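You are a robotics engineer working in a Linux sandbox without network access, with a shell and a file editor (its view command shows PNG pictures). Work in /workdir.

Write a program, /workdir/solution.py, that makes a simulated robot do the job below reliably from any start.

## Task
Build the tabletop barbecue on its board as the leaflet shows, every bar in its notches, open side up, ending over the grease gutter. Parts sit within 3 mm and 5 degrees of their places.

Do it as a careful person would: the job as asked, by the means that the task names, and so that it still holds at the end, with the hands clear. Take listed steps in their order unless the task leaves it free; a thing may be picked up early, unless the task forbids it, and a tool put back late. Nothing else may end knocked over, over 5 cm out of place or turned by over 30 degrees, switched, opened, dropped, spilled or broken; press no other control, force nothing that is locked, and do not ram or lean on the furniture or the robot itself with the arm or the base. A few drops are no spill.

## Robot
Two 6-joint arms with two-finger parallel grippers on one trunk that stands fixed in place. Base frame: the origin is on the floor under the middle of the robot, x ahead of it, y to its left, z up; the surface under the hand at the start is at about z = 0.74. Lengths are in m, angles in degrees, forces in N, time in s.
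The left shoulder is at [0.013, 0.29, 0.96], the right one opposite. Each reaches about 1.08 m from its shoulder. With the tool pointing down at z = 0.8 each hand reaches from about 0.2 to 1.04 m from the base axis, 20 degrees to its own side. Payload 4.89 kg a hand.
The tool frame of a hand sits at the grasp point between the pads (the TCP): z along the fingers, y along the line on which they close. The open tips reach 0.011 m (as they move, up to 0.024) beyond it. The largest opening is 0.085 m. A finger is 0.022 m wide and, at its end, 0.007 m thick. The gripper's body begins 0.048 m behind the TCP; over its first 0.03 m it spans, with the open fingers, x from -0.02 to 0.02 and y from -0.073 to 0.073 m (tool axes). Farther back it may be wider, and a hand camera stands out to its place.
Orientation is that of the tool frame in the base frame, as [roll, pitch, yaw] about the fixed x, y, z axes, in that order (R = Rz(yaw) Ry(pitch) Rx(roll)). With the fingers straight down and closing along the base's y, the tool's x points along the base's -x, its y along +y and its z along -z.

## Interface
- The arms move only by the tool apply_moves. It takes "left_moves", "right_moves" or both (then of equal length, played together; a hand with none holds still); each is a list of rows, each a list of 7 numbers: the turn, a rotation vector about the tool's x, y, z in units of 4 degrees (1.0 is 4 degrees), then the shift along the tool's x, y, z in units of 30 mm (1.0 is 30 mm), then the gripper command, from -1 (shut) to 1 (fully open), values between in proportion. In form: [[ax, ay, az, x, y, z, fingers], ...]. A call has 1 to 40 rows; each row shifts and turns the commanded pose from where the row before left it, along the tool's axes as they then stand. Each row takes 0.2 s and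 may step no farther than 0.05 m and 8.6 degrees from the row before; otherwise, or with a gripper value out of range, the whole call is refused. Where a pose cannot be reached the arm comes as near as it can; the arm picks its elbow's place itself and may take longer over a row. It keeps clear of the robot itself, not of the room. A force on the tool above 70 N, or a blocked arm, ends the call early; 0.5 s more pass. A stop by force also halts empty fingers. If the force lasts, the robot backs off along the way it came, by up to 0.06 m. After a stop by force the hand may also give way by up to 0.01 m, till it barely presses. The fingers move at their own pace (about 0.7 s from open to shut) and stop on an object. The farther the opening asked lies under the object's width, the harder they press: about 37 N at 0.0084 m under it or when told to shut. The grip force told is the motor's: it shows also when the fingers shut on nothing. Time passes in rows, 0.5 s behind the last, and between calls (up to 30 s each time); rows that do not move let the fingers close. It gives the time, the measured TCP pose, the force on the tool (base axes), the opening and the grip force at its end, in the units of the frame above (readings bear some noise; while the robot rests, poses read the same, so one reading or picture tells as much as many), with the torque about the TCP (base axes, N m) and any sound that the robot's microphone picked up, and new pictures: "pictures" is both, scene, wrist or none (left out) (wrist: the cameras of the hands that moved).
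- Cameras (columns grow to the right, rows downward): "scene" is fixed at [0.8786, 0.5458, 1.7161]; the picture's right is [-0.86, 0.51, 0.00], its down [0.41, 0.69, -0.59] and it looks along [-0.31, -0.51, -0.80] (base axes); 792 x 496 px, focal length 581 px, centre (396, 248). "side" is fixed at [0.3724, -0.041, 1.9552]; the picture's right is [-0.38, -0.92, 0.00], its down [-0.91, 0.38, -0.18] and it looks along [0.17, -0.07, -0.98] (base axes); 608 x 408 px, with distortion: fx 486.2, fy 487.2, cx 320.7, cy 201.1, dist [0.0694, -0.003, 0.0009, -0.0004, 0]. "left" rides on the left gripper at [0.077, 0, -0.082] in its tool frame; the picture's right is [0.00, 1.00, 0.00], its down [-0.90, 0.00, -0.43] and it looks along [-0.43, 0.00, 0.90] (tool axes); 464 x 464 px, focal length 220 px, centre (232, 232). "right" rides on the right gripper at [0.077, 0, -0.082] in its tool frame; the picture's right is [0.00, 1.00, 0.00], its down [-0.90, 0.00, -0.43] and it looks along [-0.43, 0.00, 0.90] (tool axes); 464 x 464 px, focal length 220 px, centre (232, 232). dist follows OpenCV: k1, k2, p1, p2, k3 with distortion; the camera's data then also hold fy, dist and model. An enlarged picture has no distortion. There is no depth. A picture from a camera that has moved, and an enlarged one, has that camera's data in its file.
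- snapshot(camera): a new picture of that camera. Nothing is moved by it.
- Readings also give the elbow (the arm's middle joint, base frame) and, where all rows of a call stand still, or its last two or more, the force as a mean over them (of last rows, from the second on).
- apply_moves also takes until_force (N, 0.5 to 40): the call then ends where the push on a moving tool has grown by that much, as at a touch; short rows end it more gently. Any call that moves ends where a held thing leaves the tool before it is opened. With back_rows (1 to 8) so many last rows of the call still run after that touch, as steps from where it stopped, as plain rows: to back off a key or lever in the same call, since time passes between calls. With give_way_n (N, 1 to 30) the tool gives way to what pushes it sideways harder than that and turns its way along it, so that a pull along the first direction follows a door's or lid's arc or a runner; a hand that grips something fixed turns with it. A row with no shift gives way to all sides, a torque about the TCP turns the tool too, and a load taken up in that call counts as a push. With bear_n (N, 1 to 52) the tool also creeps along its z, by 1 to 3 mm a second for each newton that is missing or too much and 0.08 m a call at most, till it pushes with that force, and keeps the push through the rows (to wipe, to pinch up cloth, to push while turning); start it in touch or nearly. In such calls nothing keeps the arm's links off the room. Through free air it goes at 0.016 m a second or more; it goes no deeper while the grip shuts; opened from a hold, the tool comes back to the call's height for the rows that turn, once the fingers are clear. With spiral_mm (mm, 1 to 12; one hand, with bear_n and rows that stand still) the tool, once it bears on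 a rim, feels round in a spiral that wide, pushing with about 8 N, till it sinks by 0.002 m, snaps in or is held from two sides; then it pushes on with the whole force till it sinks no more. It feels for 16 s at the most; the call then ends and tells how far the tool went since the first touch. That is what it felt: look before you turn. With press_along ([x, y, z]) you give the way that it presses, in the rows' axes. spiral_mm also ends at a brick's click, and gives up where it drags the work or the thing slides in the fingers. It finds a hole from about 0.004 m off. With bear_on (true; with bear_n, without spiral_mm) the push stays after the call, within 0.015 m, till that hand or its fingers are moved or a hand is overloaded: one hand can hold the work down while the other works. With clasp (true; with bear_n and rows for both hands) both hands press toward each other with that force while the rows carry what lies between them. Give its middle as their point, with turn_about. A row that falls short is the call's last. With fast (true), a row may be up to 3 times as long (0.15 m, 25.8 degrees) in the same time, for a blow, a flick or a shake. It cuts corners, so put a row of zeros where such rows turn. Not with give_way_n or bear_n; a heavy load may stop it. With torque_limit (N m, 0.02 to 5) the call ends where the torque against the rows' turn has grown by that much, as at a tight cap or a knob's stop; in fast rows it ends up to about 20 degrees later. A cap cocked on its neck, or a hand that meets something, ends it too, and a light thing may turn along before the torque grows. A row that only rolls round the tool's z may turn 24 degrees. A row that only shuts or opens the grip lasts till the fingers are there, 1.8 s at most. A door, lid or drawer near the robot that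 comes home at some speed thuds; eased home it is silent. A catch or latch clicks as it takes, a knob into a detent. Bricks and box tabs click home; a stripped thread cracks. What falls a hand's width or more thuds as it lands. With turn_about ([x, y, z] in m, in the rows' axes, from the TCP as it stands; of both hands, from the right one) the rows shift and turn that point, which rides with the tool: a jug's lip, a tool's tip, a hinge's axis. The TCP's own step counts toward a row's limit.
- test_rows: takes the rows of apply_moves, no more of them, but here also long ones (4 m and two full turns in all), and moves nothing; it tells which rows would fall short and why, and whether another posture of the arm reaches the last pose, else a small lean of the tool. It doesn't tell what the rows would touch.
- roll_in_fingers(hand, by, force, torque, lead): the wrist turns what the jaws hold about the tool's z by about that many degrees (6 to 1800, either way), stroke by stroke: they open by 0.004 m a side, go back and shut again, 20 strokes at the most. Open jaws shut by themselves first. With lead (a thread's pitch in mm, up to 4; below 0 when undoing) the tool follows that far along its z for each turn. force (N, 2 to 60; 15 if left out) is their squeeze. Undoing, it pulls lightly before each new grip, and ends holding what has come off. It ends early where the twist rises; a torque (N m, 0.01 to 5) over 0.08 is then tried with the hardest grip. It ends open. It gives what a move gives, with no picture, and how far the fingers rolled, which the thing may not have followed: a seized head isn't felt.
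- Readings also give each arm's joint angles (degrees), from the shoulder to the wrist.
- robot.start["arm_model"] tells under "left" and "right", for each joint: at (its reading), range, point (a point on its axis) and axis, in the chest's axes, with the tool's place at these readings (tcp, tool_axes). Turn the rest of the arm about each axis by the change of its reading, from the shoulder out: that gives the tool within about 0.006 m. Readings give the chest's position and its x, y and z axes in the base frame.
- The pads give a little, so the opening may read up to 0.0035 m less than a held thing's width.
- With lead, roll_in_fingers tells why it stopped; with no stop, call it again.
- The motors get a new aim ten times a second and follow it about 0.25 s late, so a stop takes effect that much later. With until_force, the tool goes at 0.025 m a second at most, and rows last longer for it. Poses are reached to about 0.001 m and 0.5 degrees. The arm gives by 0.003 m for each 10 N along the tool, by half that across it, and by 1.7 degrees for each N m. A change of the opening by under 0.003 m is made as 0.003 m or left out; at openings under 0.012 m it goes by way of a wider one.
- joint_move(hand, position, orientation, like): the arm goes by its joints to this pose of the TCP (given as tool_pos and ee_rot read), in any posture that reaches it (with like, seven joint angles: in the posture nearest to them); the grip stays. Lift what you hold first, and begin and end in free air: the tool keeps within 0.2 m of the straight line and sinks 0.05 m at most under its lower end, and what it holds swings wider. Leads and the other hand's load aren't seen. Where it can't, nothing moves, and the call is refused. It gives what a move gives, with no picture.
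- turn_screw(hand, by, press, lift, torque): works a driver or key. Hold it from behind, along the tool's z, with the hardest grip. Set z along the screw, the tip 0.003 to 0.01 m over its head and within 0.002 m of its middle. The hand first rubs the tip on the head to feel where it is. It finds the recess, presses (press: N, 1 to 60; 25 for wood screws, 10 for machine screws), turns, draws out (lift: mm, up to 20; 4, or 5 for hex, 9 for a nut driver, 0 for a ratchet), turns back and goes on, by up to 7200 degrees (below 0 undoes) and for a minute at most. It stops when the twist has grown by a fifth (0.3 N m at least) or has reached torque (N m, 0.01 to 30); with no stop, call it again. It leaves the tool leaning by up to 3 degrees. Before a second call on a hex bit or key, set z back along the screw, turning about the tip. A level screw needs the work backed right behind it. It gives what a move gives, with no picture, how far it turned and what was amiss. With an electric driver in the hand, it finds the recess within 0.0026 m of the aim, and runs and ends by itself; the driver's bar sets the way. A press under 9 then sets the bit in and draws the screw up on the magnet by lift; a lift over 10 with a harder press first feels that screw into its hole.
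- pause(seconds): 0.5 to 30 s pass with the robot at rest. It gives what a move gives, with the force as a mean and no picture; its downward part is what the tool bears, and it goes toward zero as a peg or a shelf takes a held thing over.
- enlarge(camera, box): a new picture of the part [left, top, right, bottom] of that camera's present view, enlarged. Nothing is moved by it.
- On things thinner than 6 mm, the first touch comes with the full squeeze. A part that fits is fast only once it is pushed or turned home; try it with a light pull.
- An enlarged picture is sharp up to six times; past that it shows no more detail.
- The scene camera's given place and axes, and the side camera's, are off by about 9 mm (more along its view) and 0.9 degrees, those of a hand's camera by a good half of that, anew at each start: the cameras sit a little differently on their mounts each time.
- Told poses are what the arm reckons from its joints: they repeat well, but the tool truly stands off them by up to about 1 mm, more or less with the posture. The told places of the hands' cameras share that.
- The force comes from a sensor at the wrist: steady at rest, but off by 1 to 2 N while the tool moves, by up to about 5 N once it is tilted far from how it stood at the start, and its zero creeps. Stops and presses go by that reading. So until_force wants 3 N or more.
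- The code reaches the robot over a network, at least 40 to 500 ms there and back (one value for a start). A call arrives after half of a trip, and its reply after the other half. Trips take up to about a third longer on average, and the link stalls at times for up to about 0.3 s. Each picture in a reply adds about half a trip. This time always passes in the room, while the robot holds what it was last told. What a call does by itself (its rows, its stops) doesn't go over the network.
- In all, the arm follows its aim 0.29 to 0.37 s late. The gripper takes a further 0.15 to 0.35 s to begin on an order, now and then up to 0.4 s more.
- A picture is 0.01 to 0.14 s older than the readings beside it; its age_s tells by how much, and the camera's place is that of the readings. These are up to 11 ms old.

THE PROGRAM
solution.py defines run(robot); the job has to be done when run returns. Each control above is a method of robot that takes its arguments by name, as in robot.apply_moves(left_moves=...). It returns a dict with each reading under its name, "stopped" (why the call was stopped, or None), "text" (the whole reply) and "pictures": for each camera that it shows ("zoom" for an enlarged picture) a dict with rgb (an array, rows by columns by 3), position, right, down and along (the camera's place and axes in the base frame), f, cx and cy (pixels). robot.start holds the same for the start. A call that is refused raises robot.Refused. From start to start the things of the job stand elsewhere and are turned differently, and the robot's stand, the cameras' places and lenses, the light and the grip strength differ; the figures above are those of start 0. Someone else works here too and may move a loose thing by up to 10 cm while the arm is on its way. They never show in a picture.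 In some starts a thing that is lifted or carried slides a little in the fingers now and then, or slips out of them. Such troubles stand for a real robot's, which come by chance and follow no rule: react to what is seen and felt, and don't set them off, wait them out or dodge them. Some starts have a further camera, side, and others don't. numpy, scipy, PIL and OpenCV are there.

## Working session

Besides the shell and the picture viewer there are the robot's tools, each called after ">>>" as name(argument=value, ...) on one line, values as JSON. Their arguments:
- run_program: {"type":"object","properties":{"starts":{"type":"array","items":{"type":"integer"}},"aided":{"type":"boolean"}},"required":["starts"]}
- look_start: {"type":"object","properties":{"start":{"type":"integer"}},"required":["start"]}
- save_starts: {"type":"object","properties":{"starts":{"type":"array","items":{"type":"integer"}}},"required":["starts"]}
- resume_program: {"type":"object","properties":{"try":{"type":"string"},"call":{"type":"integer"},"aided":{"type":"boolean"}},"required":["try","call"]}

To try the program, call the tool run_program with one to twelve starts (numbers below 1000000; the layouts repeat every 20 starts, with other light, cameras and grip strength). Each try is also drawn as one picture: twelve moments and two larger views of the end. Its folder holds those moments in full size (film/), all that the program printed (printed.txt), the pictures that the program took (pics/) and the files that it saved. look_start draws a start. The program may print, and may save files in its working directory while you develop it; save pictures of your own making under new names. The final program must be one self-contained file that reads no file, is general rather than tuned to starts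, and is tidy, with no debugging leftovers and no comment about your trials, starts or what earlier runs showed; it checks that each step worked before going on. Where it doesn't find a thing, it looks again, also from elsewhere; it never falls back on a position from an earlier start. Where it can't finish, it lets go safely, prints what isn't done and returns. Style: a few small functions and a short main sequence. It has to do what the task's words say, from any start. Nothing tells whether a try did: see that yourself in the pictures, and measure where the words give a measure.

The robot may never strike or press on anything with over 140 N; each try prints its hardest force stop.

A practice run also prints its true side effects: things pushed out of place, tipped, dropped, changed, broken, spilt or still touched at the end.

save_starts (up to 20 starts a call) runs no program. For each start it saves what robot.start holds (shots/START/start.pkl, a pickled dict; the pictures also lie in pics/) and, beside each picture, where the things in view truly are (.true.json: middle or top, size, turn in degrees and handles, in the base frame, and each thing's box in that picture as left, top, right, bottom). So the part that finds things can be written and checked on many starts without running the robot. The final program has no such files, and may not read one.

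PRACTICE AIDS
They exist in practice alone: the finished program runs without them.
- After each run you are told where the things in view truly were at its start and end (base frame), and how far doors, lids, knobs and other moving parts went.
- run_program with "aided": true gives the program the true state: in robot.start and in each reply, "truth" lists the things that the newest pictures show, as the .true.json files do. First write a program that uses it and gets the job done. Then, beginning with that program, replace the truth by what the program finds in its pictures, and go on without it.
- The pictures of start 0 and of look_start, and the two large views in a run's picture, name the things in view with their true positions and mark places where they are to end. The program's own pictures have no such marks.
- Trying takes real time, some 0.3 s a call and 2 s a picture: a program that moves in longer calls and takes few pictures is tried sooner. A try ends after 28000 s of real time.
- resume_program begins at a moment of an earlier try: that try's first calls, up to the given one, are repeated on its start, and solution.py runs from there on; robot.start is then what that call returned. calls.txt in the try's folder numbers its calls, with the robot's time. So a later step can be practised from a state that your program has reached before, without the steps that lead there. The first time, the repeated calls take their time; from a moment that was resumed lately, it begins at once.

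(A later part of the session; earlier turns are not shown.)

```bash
        count, guesses = 2 * (kind.count - len(self.every(kind))) + 1 + 5 * fallen, []
        faces = np.vstack([apply(pose, known.triangles) for known, pose in self.things])
        for height in LEDGES if fallen else LEDGES[:{BAR: 2, LEG: 0, RAIL: 0}.get(kind, 1)]:
            free = chart.mask([self.table]) & ~chart.mask(faces[faces[..., 2].max(1) > height + 8 * MM])
            for rest in FALLEN.get(kind, [SAME]) if fallen else [SAME]:
                guesses += chart.guesses(kind, shift(z=height) @ rest, free, count)
        guesses = [pose for _, pose in sorted(guesses, key=lambda guess: -guess[0])[:3 * count]]
        return guesses + [guess @ HALF_TURN for guess in guesses if kind is FIREBOX]

    def admit(self, kind, finds, others):
        """Take up the likeliest of the finds (likeness, pose) that collide with none of the others."""
        def merit(find):
            return find[0] - 0.08 * sum(np.less(apart(find[1], doubt), (0.012, 20)).all() for doubt in self.doubts)

        for score, pose in sorted(finds, key=merit, reverse=True):
            if score > kind.sure and len(self.every(kind)) < kind.count:
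                if not any(overlap(Thing(kind, pose), other) for other in others + self.every(kind)):
                    self.things.append(Thing(kind, pose))

    def discover(self, chart, kind, fallen=False):
        """Add the missing things of a kind that the chart's views show, first those in their sockets."""
        def examine(guess, along, across, leaning):
            return match(kind, guess, chart.best_views(kind, guess), self.things,
                         rooms_for(kind, guess, along, across)[:1 + leaning], pivot=level_frame(kind, guess))

        holder, sockets = SOCKETS.get(kind, (None, []))
        if len(self.every(kind)) < kind.count:
            self.admit(kind, [examine(thing.pose @ socket, 12, 4, False)
                              for thing in self.every(holder) for socket in sockets], [])
        if len(self.every(kind)) < kind.count:
            self.admit(kind, [examine(guess, 12, 7, fallen or kind is BAR)
                              for guess in self.guesses(chart, kind, fallen)], self.things)

    def refit(self, thing, views, rooms, **options):
        """Correct a thing's pose; tells whether the views, and the newest by itself, show it there."""
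        others = self.besides(thing)
        score, pose = match(*thing, views, others, rooms, **{"pivot": level_frame(*thing), **options})
        if min(score, 1.3 * likeness(thing.kind, pose, views[-1:], others, unseen=1)) < thing.kind.sure:
            return False
        thing.pose = pose
        return True

    def verify(self, thing, step, views):
        """Tell from the views whether a part sits in the place of a step, and note it."""
        kind = thing.kind
        thing.pose = seat = min(self.seats(step), key=lambda seat: apart(seat, thing.pose)[1])
        seen = self.refit(thing, views, rooms_for(kind, seat, 6, 4), margin=0.1)
        fits = seen and np.less(apart(seat @ kind.middle, thing.pose @ kind.middle), (2.2 * MM, 3.5)).all()
        thing.step = step if fits else None
        return fits

    def cloud(self, skip=None):
        return np.vstack([np.zeros((1, 3))] + [apply(pose, kind.cloud) for kind, pose in self.besides(skip)])

    def clearance(self, hand, tool, boxes, cloud):
        """The least gap between the room and an arm's wrist with the boxes that its tool carries."""
        low, high = boxes[:, ::2] * MM, boxes[:, 1::2] * MM
        joints, wall = hand.wrist(tool)[1], self.table[:, 0].max()
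        centres = np.vstack([apply(tool, (low + high) / 2), joints])
        spans = np.vstack([(high - low) / 2 @ abs(tool[:3, :3]).T, np.full((3, 3), 0.075)])
        return min(gap(boxes, apply(inv(tool), cloud)), cdist(joints, cloud).min() - 0.075,
                   (centres - spans)[:, 2].min() - TABLE, wall - (centres + spans)[:, 0].max())
EOF
cat > src/f_plan.py <<'EOF'


# ---------------------------------------------------------------- choosing grips

Carry = collections.namedtuple("Carry", "hand grip goal")


class Planner:
    """Chooses the hands and grips that bring a thing into one of the seats."""

    def __init__(self, scene, hands, thing, seats):
        self.scene, self.hands, self.thing, self.seats, self.cloud = scene, hands, thing, seats, scene.cloud(thing)

    def reachable(self, poses, lift, holds=None):
        """The costs and carries with which a hand reaches the thing at one of the poses, and above it."""
        holds = holds or [(hand, grip) for hand in self.hands for grip in GRIPS[self.thing.kind]]
        options = [(max(hand.strain(pose @ grip.pose), hand.strain(shift(z=lift) @ pose @ grip.pose)) + grip.cost / 2,
                    Carry(hand, grip, pose))
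                   for hand, grip in holds for pose in poses if (pose @ grip.pose)[2, 2] < -0.5]
        return sorted((option for option in options if option[0] < np.inf), key=lambda option: option[0])

    def tightness(self, carry):
        hand, grip, pose = carry
        space = self.scene.clearance(hand, pose @ grip.pose, hand_boxes(grip.opening), self.cloud)
        tip, half = tip_reach(grip.width) / MM, grip.opening / MM / 2
        between = gap(np.array([(-11, 11, -half, half, tip - 38, tip)]), apply(inv(pose @ grip.pose), self.cloud))
        return 1.5 * max(0.0, 1 - space / (4 * MM)) if min(space, between) > -2.5 * MM else np.inf

    def direct(self):
        options = [(cost + more, take, put) for cost, take in self.reachable([self.thing.pose], 0.045)
                   for more, put in self.reachable(self.seats, 0.1, [take[:2]])]
        least, best = np.inf, None
        for cost, take, put in sorted(options, key=lambda option: option[0]):
            for carry in (take, put):
                cost += self.tightness(carry) if cost < least else 0
            if cost < least:
                least, best = cost, [put]
        return best

    def meeting(self, give, take):
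        """The cost and the pose in the air at which one hand can pass the thing to the other."""
        space = gap(hand_boxes(take.grip.opening), apply(inv(take.grip.pose) @ give.grip.pose, hand_cloud(give.grip.opening)))
        axes = np.array([carry.grip.pose[:3, 2] for carry in (give, take)])
        if space < 4 * MM or not -0.75 < axes[0] @ axes[1] < 0.75:
            return np.inf, None
        pose = shift(0.52, 0, TABLE + 0.31)
        pose[:3, :3] = Rotation.align_vectors([(0.3, -0.75 * carry.hand.sign, -0.6) for carry in (give, take)], axes)[0].as_matrix()
        tools = [(carry.hand, pose @ carry.grip.pose) for carry in (give, take)]
        if cdist(*(hand.bones(tool)[1:] for hand, tool in tools)).min() < 0.15:
            return np.inf, None
        return sum(hand.strain(tool, 80) for hand, tool in tools) + 8 * MM / space, pose

    def by_hand_over(self):
        def best(poses, lift, hand):
            options = [(cost + self.tightness(carry), carry) for cost, carry in self.reachable(poses, lift) if carry.hand is hand]
            return sorted((option for option in options if option[0] < np.inf), key=lambda option: option[0])[:16]

        least, plan = np.inf, None
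        for hand in self.hands:
            for (cost, give), (more, take) in itertools.product(best([self.thing.pose], 0.045, hand), best(self.seats, 0.1, hand.partner)):
                extra, pose = self.meeting(give, take)
                if cost + more + extra < least:
                    least, plan = cost + more + extra, [give._replace(goal=pose), take]
        return plan

    def plan(self):
        return self.direct() or self.by_hand_over()
EOF
rm src/f_job.py; sed -i 's/^import functools/import functools\nimport itertools/' src/a_geom.py
cat > src/g_job.py <<'EOF'


# ---------------------------------------------------------------- the job

SURVEY = [(0.5, 0.52, 0), (0.8, 0.56, 10), (0.65, 0.42, 0), (0.8, 0.32, 10), (0.5, 0.28, 0), (0.65, 0.16, 0),
          (0.78, 0.06, 10), (0.5, 0.03, 0)]
NUDGES = [(0, 0), (0, 0), (0, 1.5), (0, -1.5), (1.5, 0), (-1.5, 0)]
SPARE_TRIES = 14


class Builder:
    def __init__(self, robot):
        self.hands = left, right = Hand(robot, "left"), Hand(robot, "right")
        left.partner, right.partner = right, left
        self.scene, self.busy_with = Scene(), None

    # ------------------------------------------------------------ getting about

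    def park(self, hand):
        if not hand.load and apart(hand.pose, hand.rest)[0] > 0.02:
            self.travel(hand, hand.rest)

    def travel(self, hand, goal, **options):
        """Go to a pose over the top of everything, with the other arm out of the way unless it holds something."""
        if goal is not hand.rest:
            self.park(hand.partner)
        boxes, cloud, far = hand.boxes(), self.scene.cloud(hand.load), apart(hand.pose, goal)[0] > 0.15
        for height in np.arange(0, 0.3, 0.02) + max(hand.pose[2, 3], goal[2, 3], TABLE + 0.15 * far):
            ends = [hand.within_reach(shift(z=height - pose[2, 3]) @ pose) for pose in (hand.pose, goal)]
            if height > TABLE + 0.38 or all(self.scene.clearance(hand, pose, boxes, cloud) > (0.035 if far else 0.008)
                                            for pose in hand.path(*ends, 0.03)):
                break
        hand.move(*ends, goal, **options)

    # ------------------------------------------------------------ looking

    def look_from(self, hand, pose):
        self.travel(hand, pose, pictures="wrist")
        return hand.view()

    def survey(self):
        """A chart of the whole table."""
        views = []
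        for hand in self.hands:
            hand.set_fingers(WIDE)
            own = [self.look_from(hand, shift(x, y * hand.sign, TABLE + 0.28) @ turn("y", -tilt) @ DOWN)
                   for x, y, tilt in SURVEY]
            hand.table_redness = bare_redness(own)
            views += own
        return Chart(views)

    def find_board(self, chart):
        """Find the board and calibrate both cameras on it; tells whether that worked."""
        board, scores = chart.guesses(BOARD, shift(z=TABLE), chart.mask([chart.table_top()]), 1)[0][1], []
        for hand in self.hands[::-1]:
            views = Chart([view for view in chart.views if view.hand is hand]).best_views(BOARD, board, 3)
            views += [self.look_from(hand, shift(*board[:3, 3] + z * UP) @ turn("z", yaw - 25 * hand.sign) @ DOWN)
                      for yaw, z in ((-90, 0.22), (0, 0.14), (90, 0.22))]
            board = calibrate(hand, views, board)
            scores += [likeness(BOARD, board, [view]) for view in views]
        self.scene.things = [Thing(BOARD, board)] * bool(min(scores) > BOARD.sure)
        return bool(self.scene.things)

    def get_to_know_the_table(self):
        chart = self.survey()
        if not self.find_board(chart):
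            raise Mishap("the board was not found")
        chart = Chart(chart.views)
        self.scene.table = chart.table_top()
        for kind in KINDS:
            self.scene.discover(chart, kind)

    def look_around(self, place):
        """A chart of a spot from three sides."""
        hand = min(self.hands, key=lambda hand: norm(hand.base - place))
        above = hand.wrist(hand.within_reach(shift(max(place[0], 0.36), place[1], TABLE + 0.24) @ DOWN))[0]
        poses = [hand.within_reach(above @ turn("z", roll) @ shift(0.02)) for roll in (-120, 0, 120)]
        cloud, views = self.scene.cloud(), []
        for pose in poses[::-1] if hand.posture(hand.pose)[1] > 0 else poses:
            while self.scene.clearance(hand, pose, hand_boxes(WIDE), cloud) < 0.02:
                pose = shift(-0.01, 0, 0.005) @ pose
            self.travel(hand, pose)
            hand.set_fingers(WIDE)
            views.append(hand.view())
        return Chart(views, place[:2], (240, 240))

    def review(self, chart, reach, wanted=None):
        """Bring what is known of the things within reach of the chart's centre up to date."""
        scene = self.scene
        for thing in list(scene.things):
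            if thing.kind in (BOARD, LEAFLET) or norm(thing.centre[:2] - chart.centre) > reach:
                continue
            views = chart.best_views(*thing)[::-1]
            if not thing.step:
                stays = scene.refit(thing, views, rooms_for(*thing, 6, 6)[:1])
            else:
                stays = any(other.step and covers(other, thing) for other in scene.things) or scene.verify(thing, thing.step, views)
            if not stays:
                scene.things.remove(thing)
        for kind in KINDS:
            scene.discover(chart, kind, kind is wanted)

    def side_view(self, hand, tool):
        """A view of the place of a grip from farther back and beside it."""
        cloud = self.scene.cloud()
        poses = [hand.within_reach(tool @ shift(x, y, -0.1)) for x in (-0.03, 0.03) for y in (-0.07, 0.07)]
        return self.look_from(hand, max(poses, key=lambda pose: self.scene.clearance(hand, pose, hand.boxes(), cloud)
                                        - hand.posture(pose)[0] / 100 - (inv(tool) @ pose)[0, 3] / 10))

    def post_watcher(self, hand):
        """Aim the other hand's camera from the side at what this hand holds."""
        watcher, target, cloud = hand.partner, hand.load.centre, self.scene.cloud()
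        bearing = np.degrees(np.arctan2(*(target - watcher.rest[:3, 3])[1::-1]))

        def cost(pose):
            space = min(cdist(hand.bones(hand.pose), watcher.bones(pose)).min() - 0.16,
                        self.scene.clearance(watcher, pose, watcher.boxes(), cloud))
            return watcher.strain(pose) + abs(pose[:3, 1] @ hand.pose[:3, 1]) + 8 * norm(pose[:3, 3] - target) - 100 * space

        aims = [turn("z", bearing + swing) @ turn("y", -38) @ DOWN for swing in (-50, -25, 0, 25, 50)]
        self.travel(watcher, min((shift(*target - apply(aim @ MOUNT, (0, 0, distance))) @ aim
                                  for aim in aims for distance in (0.32, 0.4, 0.48)), key=cost))

    def check_load(self, hand, views):
        """See how the load sits in the fingers, in which it may have slid."""
        sag = 3 if hand.load.kind is FIREBOX else 0.5
        rooms = [leeway(1.5, 0.5, 1.5, sag, 0.7, 0.5), leeway(6, 1, 10, sag, 8, 1), leeway(18, 1, 32, sag, 30, 1)]
        if not self.scene.refit(hand.load, views, rooms, margin=0.03, pivot=hand.pose @ shift(z=0.015), crowd=2400):
            raise Mishap(f"the {hand.load.kind.name} does not sit in the fingers as it should")
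        hand.held = inv(hand.pose) @ hand.load.pose

    # ------------------------------------------------------------ handling

    def choose(self, step):
        """A loose part for the step and the carries that bring it there. Without one, look over the table again."""
        for again in (False, True):
            if again:
                self.review(self.survey(), 9, step.kind)
            seats = self.scene.seats(step)
            loose = [thing for thing in self.scene.every(step.kind)
                     if not thing.step and not any(covers(other, thing) for other in self.scene.things)]
            for thing in sorted(loose, key=lambda thing: norm(thing.centre - seats[0][:3, 3])):
                plan = Planner(self.scene, self.hands, thing, seats).plan()
                if plan:
                    return thing, plan
        self.busy_with = next((thing for thing in self.scene.every(step.kind) if not thing.step), None)
        raise Mishap(f"no {step.kind.name} is to be had")

    def approach(self, thing, carry):
        """Bring the open fingers before the thing and look at it; tells whether it lies about as expected."""
        hand, tool = carry.hand, thing.pose @ carry.grip.pose
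        hand.set_fingers(carry.grip.opening)
        views = [self.side_view(hand, tool), self.look_from(hand, tool @ BACK)]
        if hand.partner.load:
            self.check_load(hand.partner, views)
        elif not self.scene.refit(thing, views, rooms_for(*thing, 6, 6)):
            self.scene.doubts.append(thing.pose)
            raise Mishap(f"the {thing.kind.name} is not where it was")
        return np.less(apart(tool, thing.pose @ carry.grip.pose), (8 * MM, 6)).all()

    def grasp(self, thing, carry):
        hand, grip, tool = carry.hand, carry.grip, thing.pose @ carry.grip.pose
        hand.grip = grip
        if hand.feel(tool @ BACK, tool) or apart(hand.pose, tool)[0] < 2.5 * MM:
            hand.set_fingers(0)
        if abs(hand.width - grip.width) > 2 * MM:
            self.scene.doubts.append(thing.pose)
            raise Mishap(f"the fingers did not close on the {thing.kind.name}")
        off = inv(hand.pose) @ tool
        hand.load, hand.held = thing, shift(off[0, 3], 0, off[2, 3]) @ turn("y", np.degrees(off[0, 2])) @ inv(grip.pose)

    def fetch(self, step):
        """Pick up a part for the step, passing it from hand to hand if need be; returns the last carry."""
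        thing, plan = self.choose(step)
        self.busy_with = thing
        if not self.approach(thing, plan[0]):
            plan = Planner(self.scene, self.hands, thing, self.scene.seats(step)).plan()
            if not plan or not self.approach(thing, plan[0]):
                raise Mishap(f"it is not clear how the {thing.kind.name} lies")
        hand = plan[0].hand
        self.grasp(thing, plan[0])
        start = hand.pose
        if not hand.lift(RISE @ start):
            hand.feel(start, force=12)
            hand.let_go()
            raise Mishap(f"the {thing.kind.name} is caught")
        if len(plan) > 1:
            self.travel(hand, plan[0].goal @ inv(hand.held))
            if not self.approach(thing, plan[1]):
                hand.move(plan[0].goal @ inv(hand.held), stride=0.01)
                self.approach(thing, plan[1])
            self.grasp(thing, plan[1])
            hand.let_go()
            hand.move(hand.pose @ BACK @ BACK)
        return plan[-1]

    def insert(self, step, carry):
        """Lower the load into its seat, feeling about a little if it does not go in."""
        hand, base = carry.hand, self.scene.base(step)
        seat = inv(base.pose) @ carry.goal

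        def above(height, x=0, y=0):
            return base.pose @ shift(x * MM, y * MM, height) @ seat @ inv(hand.held)

        def look():
            views = [hand.view(), hand.partner.close_up(hand.load)]
            self.check_load(hand, views)
            return views[0]

        def height():
            return (hand.load.pose @ step.kind.middle - base.pose @ seat @ step.kind.middle)[2, 3]

        self.travel(hand, above(step.depth + 0.04), pictures="wrist")
        self.post_watcher(hand)
        views, entry = [look()], step.depth + 7 * MM
        hand.feel(above(max(height(), entry)), above(entry), pictures="wrist")
        for nudge in NUDGES:
            views.append(look())
            slack = 2 if step.kind is LEG else 0.3
            if not self.scene.refit(base, views[-2:], [leeway(slack, slack, yaw=slack / 2)], crowd=0):
                raise Mishap(f"the {base.kind.name} is not where it was")
            if not (hand.feel(above(entry, *nudge), above(6 * MM, *nudge))
                    and hand.feel(above(-0.7 * MM, *nudge), stride=2 * MM)) and height() > 2 * MM:
                look()
            if height() < 3 * MM:
                return
            hand.lift(shift(z=entry - height()) @ hand.pose, pictures="wrist")
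        raise Mishap(f"the {step.kind.name} does not go in")

    def set_down(self, hand):
        """Put the load down on the nearest free spot of the table."""
        kind, cloud = hand.load.kind, self.scene.cloud(hand.load)
        lowered = shift(z=TABLE + 0.012 - apply(hand.load.pose, kind.corners)[:, 2].min()) @ hand.pose
        low, high = self.scene.table.min(0) + 0.14, self.scene.table.max(0) - 0.14
        spots = [shift(x - lowered[0, 3], y - lowered[1, 3]) @ lowered
                 for x in np.arange(low[0], high[0], 0.04) for y in np.arange(low[1], high[1], 0.04)]
        boxes = hand.boxes() + np.array([-25, 25, -25, 25, 0, 0])
        spot = max((spot for spot in spots if hand.strain(RISE @ spot, 90) < np.inf), default=lowered,
                   key=lambda spot: min(0.005, gap(boxes, apply(inv(spot), cloud))) - apart(spot, lowered)[0] / 1000)
        self.travel(hand, RISE @ spot)
        hand.feel(shift(z=-0.02) @ spot, stride=3 * MM)

    def build_in(self, step):
        carry = self.fetch(step)
        hand, thing, base = carry.hand, carry.hand.load, self.scene.base(step)
        self.insert(step, carry)
        tool = hand.pose
        hand.let_go(pictures="wrist")
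        views = [hand.view(), self.side_view(hand, tool)]
        if step.kind is FIREBOX:
            views = self.look_around(thing.centre).views
        slack = 2 if step.base is BOARD else 0.5
        self.scene.refit(base, views, [leeway(slack, slack, yaw=slack / 2)], crowd=0)
        if not self.scene.verify(thing, step, views):
            raise Mishap(f"the {step.kind.name} does not sit in its place")

    def empty_hands(self):
        for hand in sorted(self.hands, key=lambda hand: bool(hand.load)):
            if hand.load and not hand.partner.load:
                self.set_down(hand)
            if hand.grip:
                hand.let_go()

    def recover(self):
        """After a mishap, free the hands and find out what has become of the part."""
        self.empty_hands()
        thing, self.busy_with = self.busy_with, None
        if thing:
            self.scene.things = self.scene.besides(thing)
            self.review(self.look_around(thing.centre), 0.16, thing.kind)

    def advance(self):
        """Do the next thing that is to be done; tells whether the barbecue is finished."""
        self.recover()
        if not self.scene.things:
            self.get_to_know_the_table()
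        for step in self.scene.open_steps()[:1]:
            self.build_in(step)
            self.busy_with = None
        if not self.scene.open_steps():
            self.review(self.look_around(self.scene.every(FIREBOX)[0].centre), 0.16)
        return not self.scene.open_steps()

    def stand_back(self):
        self.empty_hands()
        for hand in self.hands:
            self.park(hand)
        return True


def persist(robot, action, tries):
    """Repeat an action, through mishaps, until it tells that it is done."""
    for _ in range(tries):
        try:
            if action():
                return
        except (Mishap, robot.Refused) as mishap:
            print(f"Trouble: {mishap}")


def run(robot):
    builder = Builder(robot)
    persist(robot, builder.advance, len(STEPS) + SPARE_TRIES)
    persist(robot, builder.stand_back, 3)
    missing = [step.kind.name for step in builder.scene.open_steps()]
    print("Not done: " + ", ".join(missing) if missing else "The barbecue is built.")
EOF
python3 - <<'EOF'
p='/workdir/src/c_vision.py'; s=open(p).read()
s=s.replace("self.views, self.levels, self.cells = views, {}, cells","self.views, self.levels, self.centre, self.cells = views, {}, centre, cells")
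open(p,'w').write(s)
p='/workdir/src/z_dev.py'; s=open(p).read()
s=s.replace("def _rf(self, thing, views, *room, **o):","def _rf(self, thing, views, room, **o):").replace("_refit(self, thing, views, *room, **o)","_refit(self, thing, views, room, **o)")
s=s.replace("_run = run\n","""_ver = Scene.verify
def _vf(self, thing, step, views):
    ok = _ver(self, thing, step, views); seat = min(self.seats(step), key=lambda s: apart(s, thing.pose)[1])
    print('verify', thing.kind.name, ok, (apply(inv(self.base(step).pose), [thing.centre, (seat @ thing.kind.middle)[:3, 3]]).T @ (1000, -1000)).round(1), round(apart(seat, thing.pose)[1], 1)); return ok
Scene.verify = _vf
_pl = Planner.plan
def _plan(self):
    p = _pl(self)
    if not p or len(p) > 1 or p[0].grip.cost > 2.5: print('NOTE plan', self.thing.kind.name, p and [(c.hand.side, round(c.grip.cost, 1), round(c.grip.width * 1000)) for c in p])
    return p
Planner.plan = _plan
_run = run
""").replace("_say('calls', len(_REPLIES)","_say(_LOG[-1][:50], len(_REPLIES)")
open(p,'w').write(s)
p='/workdir/rep.py'; s=open(p).read()
a=s.index("        q=s.R[j]; return View"); b=s.index("    def case(")
s=s[:a]+"""        q=s.R[j]; H={k:types.SimpleNamespace(mount=MOUNT if mount is None else mount,table_redness=red or 0,pose=shift(*q[k+'_tool_pos'])@turn('xyz',q[k+'_ee_rot']),width=q[k+'_grip_width']) for k in ('left','right')}
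        H[h].partner=H['left' if h=='right' else 'right']; return View(r['pictures'][c],H[h])
"""+s[b:]
open(p,'w').write(s)
p='/workdir/off.py'; s=open(p).read()
s=s.replace("return View(p,hand,T,0.085)","hand.pose,hand.width,hand.partner=T,0.085,hand; return View(p,hand)")
open(p,'w').write(s)
p='/workdir/dry.py'; s=open(p).read()
a=s.index("if __name__")
s=s[:a]+'''if __name__=='__main__':
  Hand.view=Hand.close_up=lambda *a:None; Scene.refit=lambda *a,**k:True; grasp=Builder.grasp; fallen='f' in sys.argv; rnd=np.random.default_rng(1)
  for s in ([a for a in sys.argv[1:] if a!='f'] or range(20)):
    r=Ideal(s); b=Builder(r); b.scene.things=layout(s); w=b.scene.things[-1].pose[0,3]+0.21; b.scene.table=np.array([(0.25,-0.7),(w,-0.7),(w,0.7),(0.25,0.7)]); out=[]; t0=time.time()
    def gr(self,thing,c): r.w=c.grip.width; out[-1]+=f'{c.hand.side[0]}{c.grip.cost:.0f}'; grasp(self,thing,c)
    Builder.grasp=gr; Builder.review=lambda *a:None
    for st in STEPS:
        out.append('')
        if fallen and st.kind in FALLEN:
            L=[t for t in b.scene.every(st.kind) if not t.step]; t=L[0]; rest=FALLEN[st.kind][rnd.integers(st.kind is not LEG,len(FALLEN[st.kind]))]; c=t.centre; tree=cKDTree(b.scene.cloud(t)[:,:2]); out[-1]=f'{st.kind.name[-3:]}{lean(rest):.0f}:'
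            for i in range(999):
                t.pose=shift(*c[:2]+rnd.normal(0,0.05+i/3000,2),TABLE)@turn('z',rnd.uniform(0,360))@rest
                if tree.query(apply(t.pose,t.kind.cloud)[:,:2])[0].min()>0.008 and 0.35<t.centre[0]<0.95: break
            for o in L[1:]: o.step=1
        try: b.build_in(st)
        except (Mishap,ValueError) as e: out[-1]+=str(e)[:32]; b.busy_with.step=st; b.busy_with.pose=b.scene.seats(st)[0]
        for o in b.scene.things: o.step=None if o.step==1 else o.step
    print(s,' '.join(out),r.rows,round(time.time()-t0))
'''
open(p,'w').write(s)
EOF
python3 dry.py 0 7 17; python3 dry.py f 0 5 7 10; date
```

```text
0 l0 l0 l0 l0 l0 r0 r0 r0 r0 r0 r0 r0 r1 r1 r0 2255 10
7 l0 l0 l0 l0 l0 l0 r0 r0 r0 r0 r0 r0 r1 r1 r0 2159 8
0 leg90:l1r0 leg90:l3 leg90:r3 leg90:l3 l0 r0 ter90:r1l1 ail90:r1l1 ail90:r1l1 bar180:r3l1 bar90:r1l1 bar45:r1 bar90:r2l0 bar90:r2l0 bar45:r1 3164 45
5 leg90:l3 leg90:l3 leg90:l3 leg90:l1r0 l0 l0 ter180:l3r1 ail90:r1l1 ail90:r1l1 bar90:r1l1 bar45:r1 bar90:r1l1 bar180:l1r1 bar180:r1l1 bar180:l4r1 3267 51
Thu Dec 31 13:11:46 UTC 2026Traceback (most recent call last):
  File "/workdir/dry.py", line 43, in <module>
    try: b.build_in(st)
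         ~~~~~~~~~~^^^^
  File "/workdir/src/g_job.py", line 244, in build_in
    carry = self.fetch(step)
  File "/workdir/src/g_job.py", line 174, in fetch
    thing, plan = self.choose(step)
                  ~~~~~~~~~~~^^^^^^
  File "/workdir/src/g_job.py", line 138, in choose
    self.review(self.survey(), 9, step.kind)
                ~~~~~~~~~~~^^
  File "/workdir/src/g_job.py", line 48, in survey
    hand.table_redness = bare_redness(own)
                         ~~~~~~~~~~~~^^^^^
  File "/workdir/src/c_vision.py", line 185, in bare_redness
    counts, bounds = np.histogram([view.redness[:view.size[1] // 2] for view in views], 200, (-1, 1))
                                   ^^^^^^^^^^^^
AttributeError: 'NoneType' object has no attribute 'redness'
Traceback (most recent call last):
  File "/workdir/dry.py", line 43, in <module>
    try: b.build_in(st)
         ~~~~~~~~~~^^^^
  File "/workdir/src/g_job.py", line 244, in build_in
    carry = self.fetch(step)
  File "/workdir/src/g_job.py", line 174, in fetch
    thing, plan = self.choose(step)
                  ~~~~~~~~~~~^^^^^^
  File "/workdir/src/g_job.py", line 138, in choose
    self.review(self.survey(), 9, step.kind)
                ~~~~~~~~~~~^^
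  File "/workdir/src/g_job.py", line 48, in survey
    hand.table_redness = bare_redness(own)
                         ~~~~~~~~~~~~^^^^^
  File "/workdir/src/c_vision.py", line 185, in bare_redness
    counts, bounds = np.histogram([view.redness[:view.size[1] // 2] for view in views], 200, (-1, 1))
                                   ^^^^^^^^^^^^
AttributeError: 'NoneType' object has no attribute 'redness'
```

```bash
cd /workdir && wc -l src/* && cat build.sh && cat src/a_geom.py src/b_parts.py
```

```text
  137 src/a_geom.py
  217 src/b_parts.py
  279 src/c_vision.py
  140 src/d_hand.py
  135 src/e_scene.py
   67 src/f_plan.py
  306 src/g_job.py
   53 src/z_dev.py
 1334 total
#!/bin/bash
# build.sh dev|final
cd /workdir; if [ "$1" = final ]; then cat src/[a-y]_*.py > solution.py; else cat src/[a-z]_*.py > solution.py; fi; python3 -c "import solution" && wc -l solution.py
import collections
import functools
import itertools

import cv2
import numpy as np
from scipy import fft
from scipy.spatial import cKDTree
from scipy.spatial.distance import cdist
from scipy.spatial.transform import Rotation

MM = 0.001
TABLE = 0.74
UP = np.array([0.0, 0.0, 1.0])


# ---------------------------------------------------------------- poses (4 x 4 matrices)

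def shift(x=0.0, y=0.0, z=0.0):
    pose = np.eye(4)
    pose[:3, 3] = x, y, z
    return pose


def turn(axis, degrees):
    pose = np.eye(4)
    pose[:3, :3] = Rotation.from_euler(axis, degrees, degrees=True).as_matrix()
    return pose


def twist(step):
    """The pose (or poses) for a shift (m) followed by a rotation vector (rad)."""
    pose = np.tile(np.eye(4), (*step.shape[:-1], 1, 1))
    pose[..., :3, 3], pose[..., :3, :3] = step[..., :3], Rotation.from_rotvec(step[..., 3:]).as_matrix()
    return pose


inv = np.linalg.inv
norm = np.linalg.norm


def unit(v):
    return v / (norm(v, axis=-1, keepdims=True) + 1e-12)


def apply(pose, points):
    return np.asarray(points) @ pose[:3, :3].T + pose[:3, 3]


def heading(pose):
    return np.degrees(np.arctan2(pose[1, 0], pose[0, 0]))


def lean(pose):
    return np.degrees(np.arccos(np.clip(pose[2, 2], -1, 1)))


def apart(a, b):
    """Distance (m) and angle (degrees) between two poses."""
    cosine = (np.trace(a[:3, :3].T @ b[:3, :3]) - 1) / 2
    return norm(a[:3, 3] - b[:3, 3]), np.degrees(np.arccos(np.clip(cosine, -1, 1)))


# ---------------------------------------------------------------- solids (drawn in mm)

def loft(rings):
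    """Faces of the solid that joins a row of rings, wound so that they face outward."""
    rings = np.asarray(rings, float) * MM
    faces = [rings[0][::-1], rings[-1]]
    for a, b in zip(rings, rings[1:]):
        faces += [np.array([a[i - 1], a[i], b[i], b[i - 1]]) for i in range(len(a))]
    volume = sum(face[0] @ np.cross(face, np.roll(face, -1, 0)).sum(0) for face in faces)
    return faces if volume > 0 else [face[::-1] for face in faces]


def prism(outline, axis, start, end):
    return loft([np.insert(np.array(outline, float), axis, at, 1) for at in (start, end)])


def block(x0, x1, y0, y1, z0, z1):
    return prism([(x0, y0), (x1, y0), (x1, y1), (x0, y1)], 2, z0, z1)


def turned(steps, axis=2, centre=(0, 0), sides=20):
    """A round solid from (radius, place along the axis) pairs."""
    angles = np.arange(sides) * 2 * np.pi / sides
    circle = np.c_[np.cos(angles), np.sin(angles)]
    return loft([np.insert(circle * radius + centre, axis, at, 1) for radius, at in steps])


def tray(half_x, half_y, height, wall):
    corners = np.array([(-1, -1), (1, -1), (1, 1), (-1, 1)])
    return loft([np.insert(corners * np.array([half_x - inset, half_y - inset], float), 2, z, 1)
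                 for inset, z in ((0, 0), (0, height), (wall, height), (wall, wall))])


class Shape:
    """Points along the edges of a solid, and its triangles for hiding what lies behind it."""

    def __init__(self, faces, spacing=4 * MM):
        normals = [unit(np.cross(face, np.roll(face, -1, 0)).sum(0)) for face in faces]
        edges = {}
        for face, normal in zip(faces, normals):
            corners = [tuple(corner) for corner in face.round(7)]
            for ends in zip(corners, corners[1:] + corners[:1]):
                edges.setdefault(tuple(sorted(ends)), []).append(normal)
        rows, lengths = [], []
        for ends, sides in edges.items():
            a, b = np.array(ends)
            count = int(norm(b - a) / spacing) + 1
            rows += [(a + (b - a) * (i + 0.5) / count, unit(b - a), *sides[:2]) for i in range(count)]
            lengths += [norm(b - a) / count] * count
        self.points, self.tangents, self.side_a, self.side_b = np.array(rows).transpose(1, 0, 2)
        self.lengths = np.array(lengths)
        self.sharp = (self.side_a * self.side_b).sum(1) < 0.85
        fans = [(f[0], f[i], f[i + 1], n) for f, n in zip(faces, normals) for i in range(1, len(f) - 1)]
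        self.triangles, self.normals = np.array(fans)[:, :3], np.array(fans)[:, 3]
        self.corners = np.unique(np.vstack(faces), axis=0)

    def hides(self, eye, points, slack=0.002, see_through=False):
        """Which points lie behind the solid as seen from eye (both in the solid's frame)."""
        cones = self.triangles - eye
        volumes = np.linalg.det(cones)
        front = (see_through | ((cones[:, 0] * self.normals).sum(1) < 0)) & (abs(volumes) > 1e-13)
        weights = ((points - eye) @ inv(cones[front]).transpose(2, 1, 0)).astype(np.float32)
        behind = (weights.min(0) > 0) & (weights.sum(0) > 1 + slack)
        return behind @ -np.sign(volumes[front]) > 0.5

    def contains(self, points):
        return self.hides(np.array([0.31, 0.43, 0.59]), points, 0, see_through=True)

    def outline(self, eye, most):
        """Indices of up to most edge points that face eye as a crease or a contour."""
        rays = eye - self.points
        a, b = (rays * self.side_a).sum(1) > 0, (rays * self.side_b).sum(1) > 0
        index = np.flatnonzero((a != b) | (a & self.sharp))
        return index[np.linspace(0, len(index) - 1, min(most, len(index))).astype(int)]


# ---------------------------------------------------------------- the parts

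SAME, HALF_TURN, DOWN = np.eye(4), turn("z", 180), turn("y", 180)


class Kind(Shape):
    """A kind of thing. Its origin is the middle of its underside and x runs along its length.

    tint: how much redder than the table it looks; level: height (mm) of its clearest edges;
    sure: the likeness from which it counts as seen; twins: the turns that leave it the same.
    """

    def __init__(self, name, count, faces, tint, level, sure, twins=(SAME, HALF_TURN)):
        super().__init__(faces)
        self.name, self.count, self.tint, self.level, self.sure, self.twins = name, count, tint, level * MM, sure, twins
        self.middle = shift(z=self.corners[:, 2].max() / 2)
        random = np.random.default_rng(0)
        a, b, c = self.triangles.transpose(1, 0, 2)
        areas = np.maximum((np.cross(b - a, c - a) * self.normals).sum(1), 0) / 2
        picks = random.choice(len(areas), 400 + int(areas.sum() / (7 * MM) ** 2), p=areas / areas.sum())
        spots = (random.dirichlet((1, 1, 1), len(picks))[:, :, None] * self.triangles[picks]).sum(1)
        solid = self.contains(spots - 0.3 * MM * self.normals[picks])
        self.spots, self.spot_normals = spots[solid], self.normals[picks][solid]
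        self.cloud = np.vstack([self.spots, self.points[self.sharp]])
        along = abs(self.tangents).argmax(1)
        self.rarity = np.bincount(along, self.lengths, 3)[along] ** -0.5

    def has_tint(self, tint):
        return (tint > self.tint[0]) & (tint < self.tint[1])


HOLES = [(x, y) for x in (-126, 126) for y in (-60, 60)]
NOTCHES = [-90, -54, -18, 18, 54, 90]


def board_faces():
    faces = block(-149.7, 149.7, -109.7, 109.7, 0, 24)
    for hole in HOLES:
        faces += turned([(5.6, 23.9), (5.6, 24)], centre=hole, sides=12)
    return faces


def firebox_faces():
    faces = tray(112, 82, 58, 2)
    hook = [(-82, 23), (-114, 23), (-114, 34), (-111, 34), (-111, 26), (-82, 26)]
    for side in (-1, 1):
        faces += block(side * 112, side * 138, -74, 74, 0, 2)
        faces += prism(hook, 0, side * 70 - 6, side * 70 + 6)
        faces += turned([(8, -28), (8, 28)], 1, (side * 140, 36), 16)
    for hole in HOLES:
        faces += turned([(6, 1.9), (6, 2)], centre=hole, sides=12)
    return faces


def grate_faces():
    faces = block(-14, 14, -11, 11, 15, 16.5) + turned([(8, 24), (8, 38)])
    for i in range(10):
        faces += turned([(1.5, -105), (1.5, 105)], 0, ((i - 4.5) * 16.25, 15), 12)
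    for x in (-93, 93):
        faces += turned([(1.5, -72), (1.5, 72)], 1, (x, 12), 12)
        for y in (-70, 70):
            faces += block(x - 1.2, x + 1.2, y - 1.2, y + 1.2, 0, 11)
    return faces


def rail_faces():
    half = [(105, 0), (109, 4), (109, 8.5), (122, 8.5), (122, 34)]
    for x in NOTCHES[:2:-1]:
        half += [(x + 11.5, 34), (x + 4.7, 27), (x - 4.7, 27), (x - 11.5, 34)]
    return prism(half + [(-x, z) for x, z in half[::-1]], 1, -2, 2)


def bar_faces():
    half = [(4, 0), (10, 6), (10, 16), (8.8, 16), (8.8, 6.5), (3.5, 1.2)]
    return prism(half + [(-y, z) for y, z in half[::-1]], 0, -92, 92)


def leg_faces():
    return turned([(3.4, 0), (5, 2.5), (5, 12), (8, 12), (8, 54), (5, 54), (5, 63.5), (3.4, 66)], sides=24)


def rack_faces():
    faces = []
    for side in (-1, 1):
        faces += block(side * 48, side * 61, -111, 111, 0, 18) + block(-48, 48, side * 99, side * 111, 0, 8)
    return faces


def stand_faces():
    return block(-88, 88, -40, 40, 0, 12) + block(-78, -62, -40, 40, 12, 26) + block(62, 78, -40, 40, 12, 26)


STEEL, BLACK, WOOD, RED, ANY = (0.05, 0.26), (0.08, 0.35), (0.2, 0.58), (0.3, 9), (-9, 9)
SPINS = [turn("z", angle) for angle in range(0, 360, 30)]
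LEG_ENDS = SAME, shift(z=66 * MM) @ DOWN
BOARD = Kind("board", 1, board_faces(), RED, 24, 0.5)
LEG = Kind("leg", 4, leg_faces(), ANY, 60, 0.3, [spin @ end for spin in SPINS for end in LEG_ENDS])
FIREBOX = Kind("firebox", 1, firebox_faces(), BLACK, 58, 0.45, [SAME])
GRATE = Kind("coal grate", 1, grate_faces(), ANY, 15, 0.4)
GUTTER = Kind("grease gutter", 1, tray(106, 12.5, 20, 1.2), RED, 16, 0.45)
RAIL = Kind("notched rail", 2, rail_faces(), ANY, 32, 0.35)
BAR = Kind("grill bar", 6, bar_faces(), STEEL, 12, 0.48)
HOLDER = Kind("leg holder", 1, block(-94.7, 94.7, -21.6, 21.6, 0, 20), WOOD, 20, 0.55)
STAND = Kind("rail stand", 1, stand_faces(), WOOD, 14, 0.35)
RACK = Kind("bar rack", 1, rack_faces(), WOOD, 14, 0.2)
LEAFLET = Kind("leaflet", 1, prism([(0, 0), (0, 3), (154, 262), (200, 0)], 1, -212, 212), STEEL, 3, 0.6, [SAME])
FIREBOX.rarity[FIREBOX.points[:, 1] < -83 * MM] *= 3
GRATE.rarity[norm(GRATE.points[:, :2], axis=1) < 19 * MM] *= 3


def lying(kind, axis, degrees):
    """The pose of a thing that lies turned over on the plane z = 0."""
    pose = turn(axis, degrees) @ inv(kind.middle)
    return shift(z=-apply(pose, kind.corners)[:, 2].min()) @ pose


FALLEN = {
    LEG: [lying(LEG, "y", 90)],
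    RAIL: [lying(RAIL, "x", angle) for angle in (0, 90)],
    GUTTER: [lying(GUTTER, "x", angle) for angle in (0, 90, 180)],
    BAR: [lying(BAR, "x", angle) for angle in (0, 45, 90, 180)],
}
SOCKETS = {
    LEG: (HOLDER, [shift(x * MM, 0, 8 * MM) for x in (-72, -24, 24, 72)]),
    RAIL: (STAND, [shift(0, y * MM, 12 * MM) for y in (-22, 22)]),
    BAR: (RACK, [shift(0, y * MM, 12 * MM) for y in NOTCHES]),
}

Step = collections.namedtuple("Step", "kind base seat depth")
STEPS = [
    *(Step(LEG, BOARD, shift(x * MM, y * MM, 12 * MM), 12 * MM) for x, y in HOLES),
    Step(FIREBOX, BOARD, shift(z=66 * MM), 12 * MM),
    Step(GRATE, FIREBOX, shift(z=3.3 * MM), 55 * MM),
    Step(GUTTER, FIREBOX, shift(0, -96.5 * MM, 26 * MM), 32 * MM),
    *(Step(RAIL, FIREBOX, shift(0, y * MM, z * MM), (58 - z) * MM) for y, z in ((-52, 34), (52, 37.5))),
    *(Step(BAR, FIREBOX, shift(x * MM, -8 * MM, 62.5 * MM) @ turn("zx", (90, 1.9)), 7 * MM) for x in NOTCHES),
]


# ---------------------------------------------------------------- the gripper

WIDE = 0.085


def tip_reach(opening):
    """How far the fingertips stand beyond the TCP at an opening."""
    return np.sqrt(0.05715 ** 2 - (opening / 2 - 0.0048) ** 2) - 0.0325


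def hand_boxes(opening):
    """The gripper and its camera as boxes (x0, x1, y0, y1, z0, z1 in mm, tool frame)."""
    half, tip = opening / MM / 2, tip_reach(opening) / MM
    boxes = [(-20, 20, -60 - half / 3, 60 + half / 3, -100, -46), (-60, 100, -42, 42, -150, -84)]
    for side in (-1, 1):
        for wide, inner, outer, top, end in ((11, 0, 7, 38, 0), (7.5, 7, 13.5, 38, 6), (15, 0, 36, 72, 37),
                                             (18, 36, 46 - half / 3, 72, 46)):
            boxes.append((-wide, wide, *sorted((side * (half + inner), side * (half + outer))), tip - top, tip - end))
    return np.array(boxes)


@functools.lru_cache(None)
def hand_shape(opening_mm):
    """What of the gripper can hide things from a camera."""
    boxes = np.delete(hand_boxes(opening_mm * MM), 1, 0) + np.array([-1.5, 1.5, -0.1, 0.1, -1.5, 1.5])
    boxes[0, 5] = -57
    return Shape([face for box in boxes for face in block(*box)], spacing=1)


@functools.lru_cache(None)
def hand_cloud(opening):
    return Shape([face for box in hand_boxes(opening) for face in block(*box)], spacing=6 * MM).points


def gap(boxes, points):
    """The least distance (up to 4 cm) from boxes to points; below zero where a point is inside."""
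    low, high = boxes[:, None, ::2] * MM, boxes[:, None, 1::2] * MM
    points = points[((points > low.min(0) - 0.04) & (points < high.max(0) + 0.04)).all(1)]
    return np.maximum(low - points, points - high).max(2).min(initial=0.04)


Grip = collections.namedtuple("Grip", "pose width opening cost")


def grips(frames, width, opening, places=(0,), leans=(0, -15, 15, -30, 30)):
    """Grips with the fingertips at the origin of each frame, coming down its z and closing along its y."""
    return [Grip(frame @ shift(x * MM, 0, 8 * MM) @ turn("y", tilt) @ side @ DOWN @ shift(z=8 * MM - tip_reach(width * MM)),
                 width * MM, opening * MM, abs(x) / 30 + abs(tilt) / 15)
            for frame in frames for x in places for tilt in leans for side in (SAME, HALF_TURN)]


def fallen_grips(kind):
    """Grips from above, across the whole width, on a long part that has fallen over."""
    found = []
    for rest in FALLEN[kind]:
        sides = apply(rest, kind.corners)[:, 1]
        width = np.ptp(sides) / MM
        for twin in kind.twins if lean(rest) > 1 else ():
            frame = twin @ inv(rest) @ shift(0, (sides.min() + sides.max()) / 2)
            for height, leans in [(0.7, (0,))] if kind is RAIL else [(2, (0,)), (7, (0, -30, 30))]:
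                found += grips([frame @ shift(z=height * MM)], width, width + 10, (-40, 40, -70, 70), leans)
    return found


ALONG = (0, -25, 25, -50, 50, -75, 75)
LEG_SIDES = [spin @ turn("y", 90) for spin in SPINS]
GRIPS = {
    LEG: grips([end @ spin @ shift(z=29 * MM) for spin in SPINS[:6] for end in LEG_ENDS], 16, 32, leans=(0, -20, 20))
    + grips([LEG.middle @ side @ shift(z=-MM) for side in LEG_SIDES], 16, 28, leans=(-45, 45))
    + grips([LEG.middle @ side @ shift(z=-6 * MM) for side in LEG_SIDES], 16, 28, (-21, 21), (0,)),
    FIREBOX: grips([shift(0, y * MM, 24 * MM) for y in (-81, 81)], 3, 24, (0, -30, 30), (0, -15, 15)),
    GRATE: grips([spin @ shift(z=20 * MM) for spin in SPINS[:6]], 16, 36),
    GUTTER: grips([shift(0, y * MM, 6 * MM) for y in (-11, 11)], 3, 14, ALONG) + fallen_grips(GUTTER),
    RAIL: grips([shift(z=9 * MM)], 4, 20, ALONG) + fallen_grips(RAIL),
    BAR: grips([shift(z=8.5 * MM)], 20, 28, ALONG) + fallen_grips(BAR),
}
```

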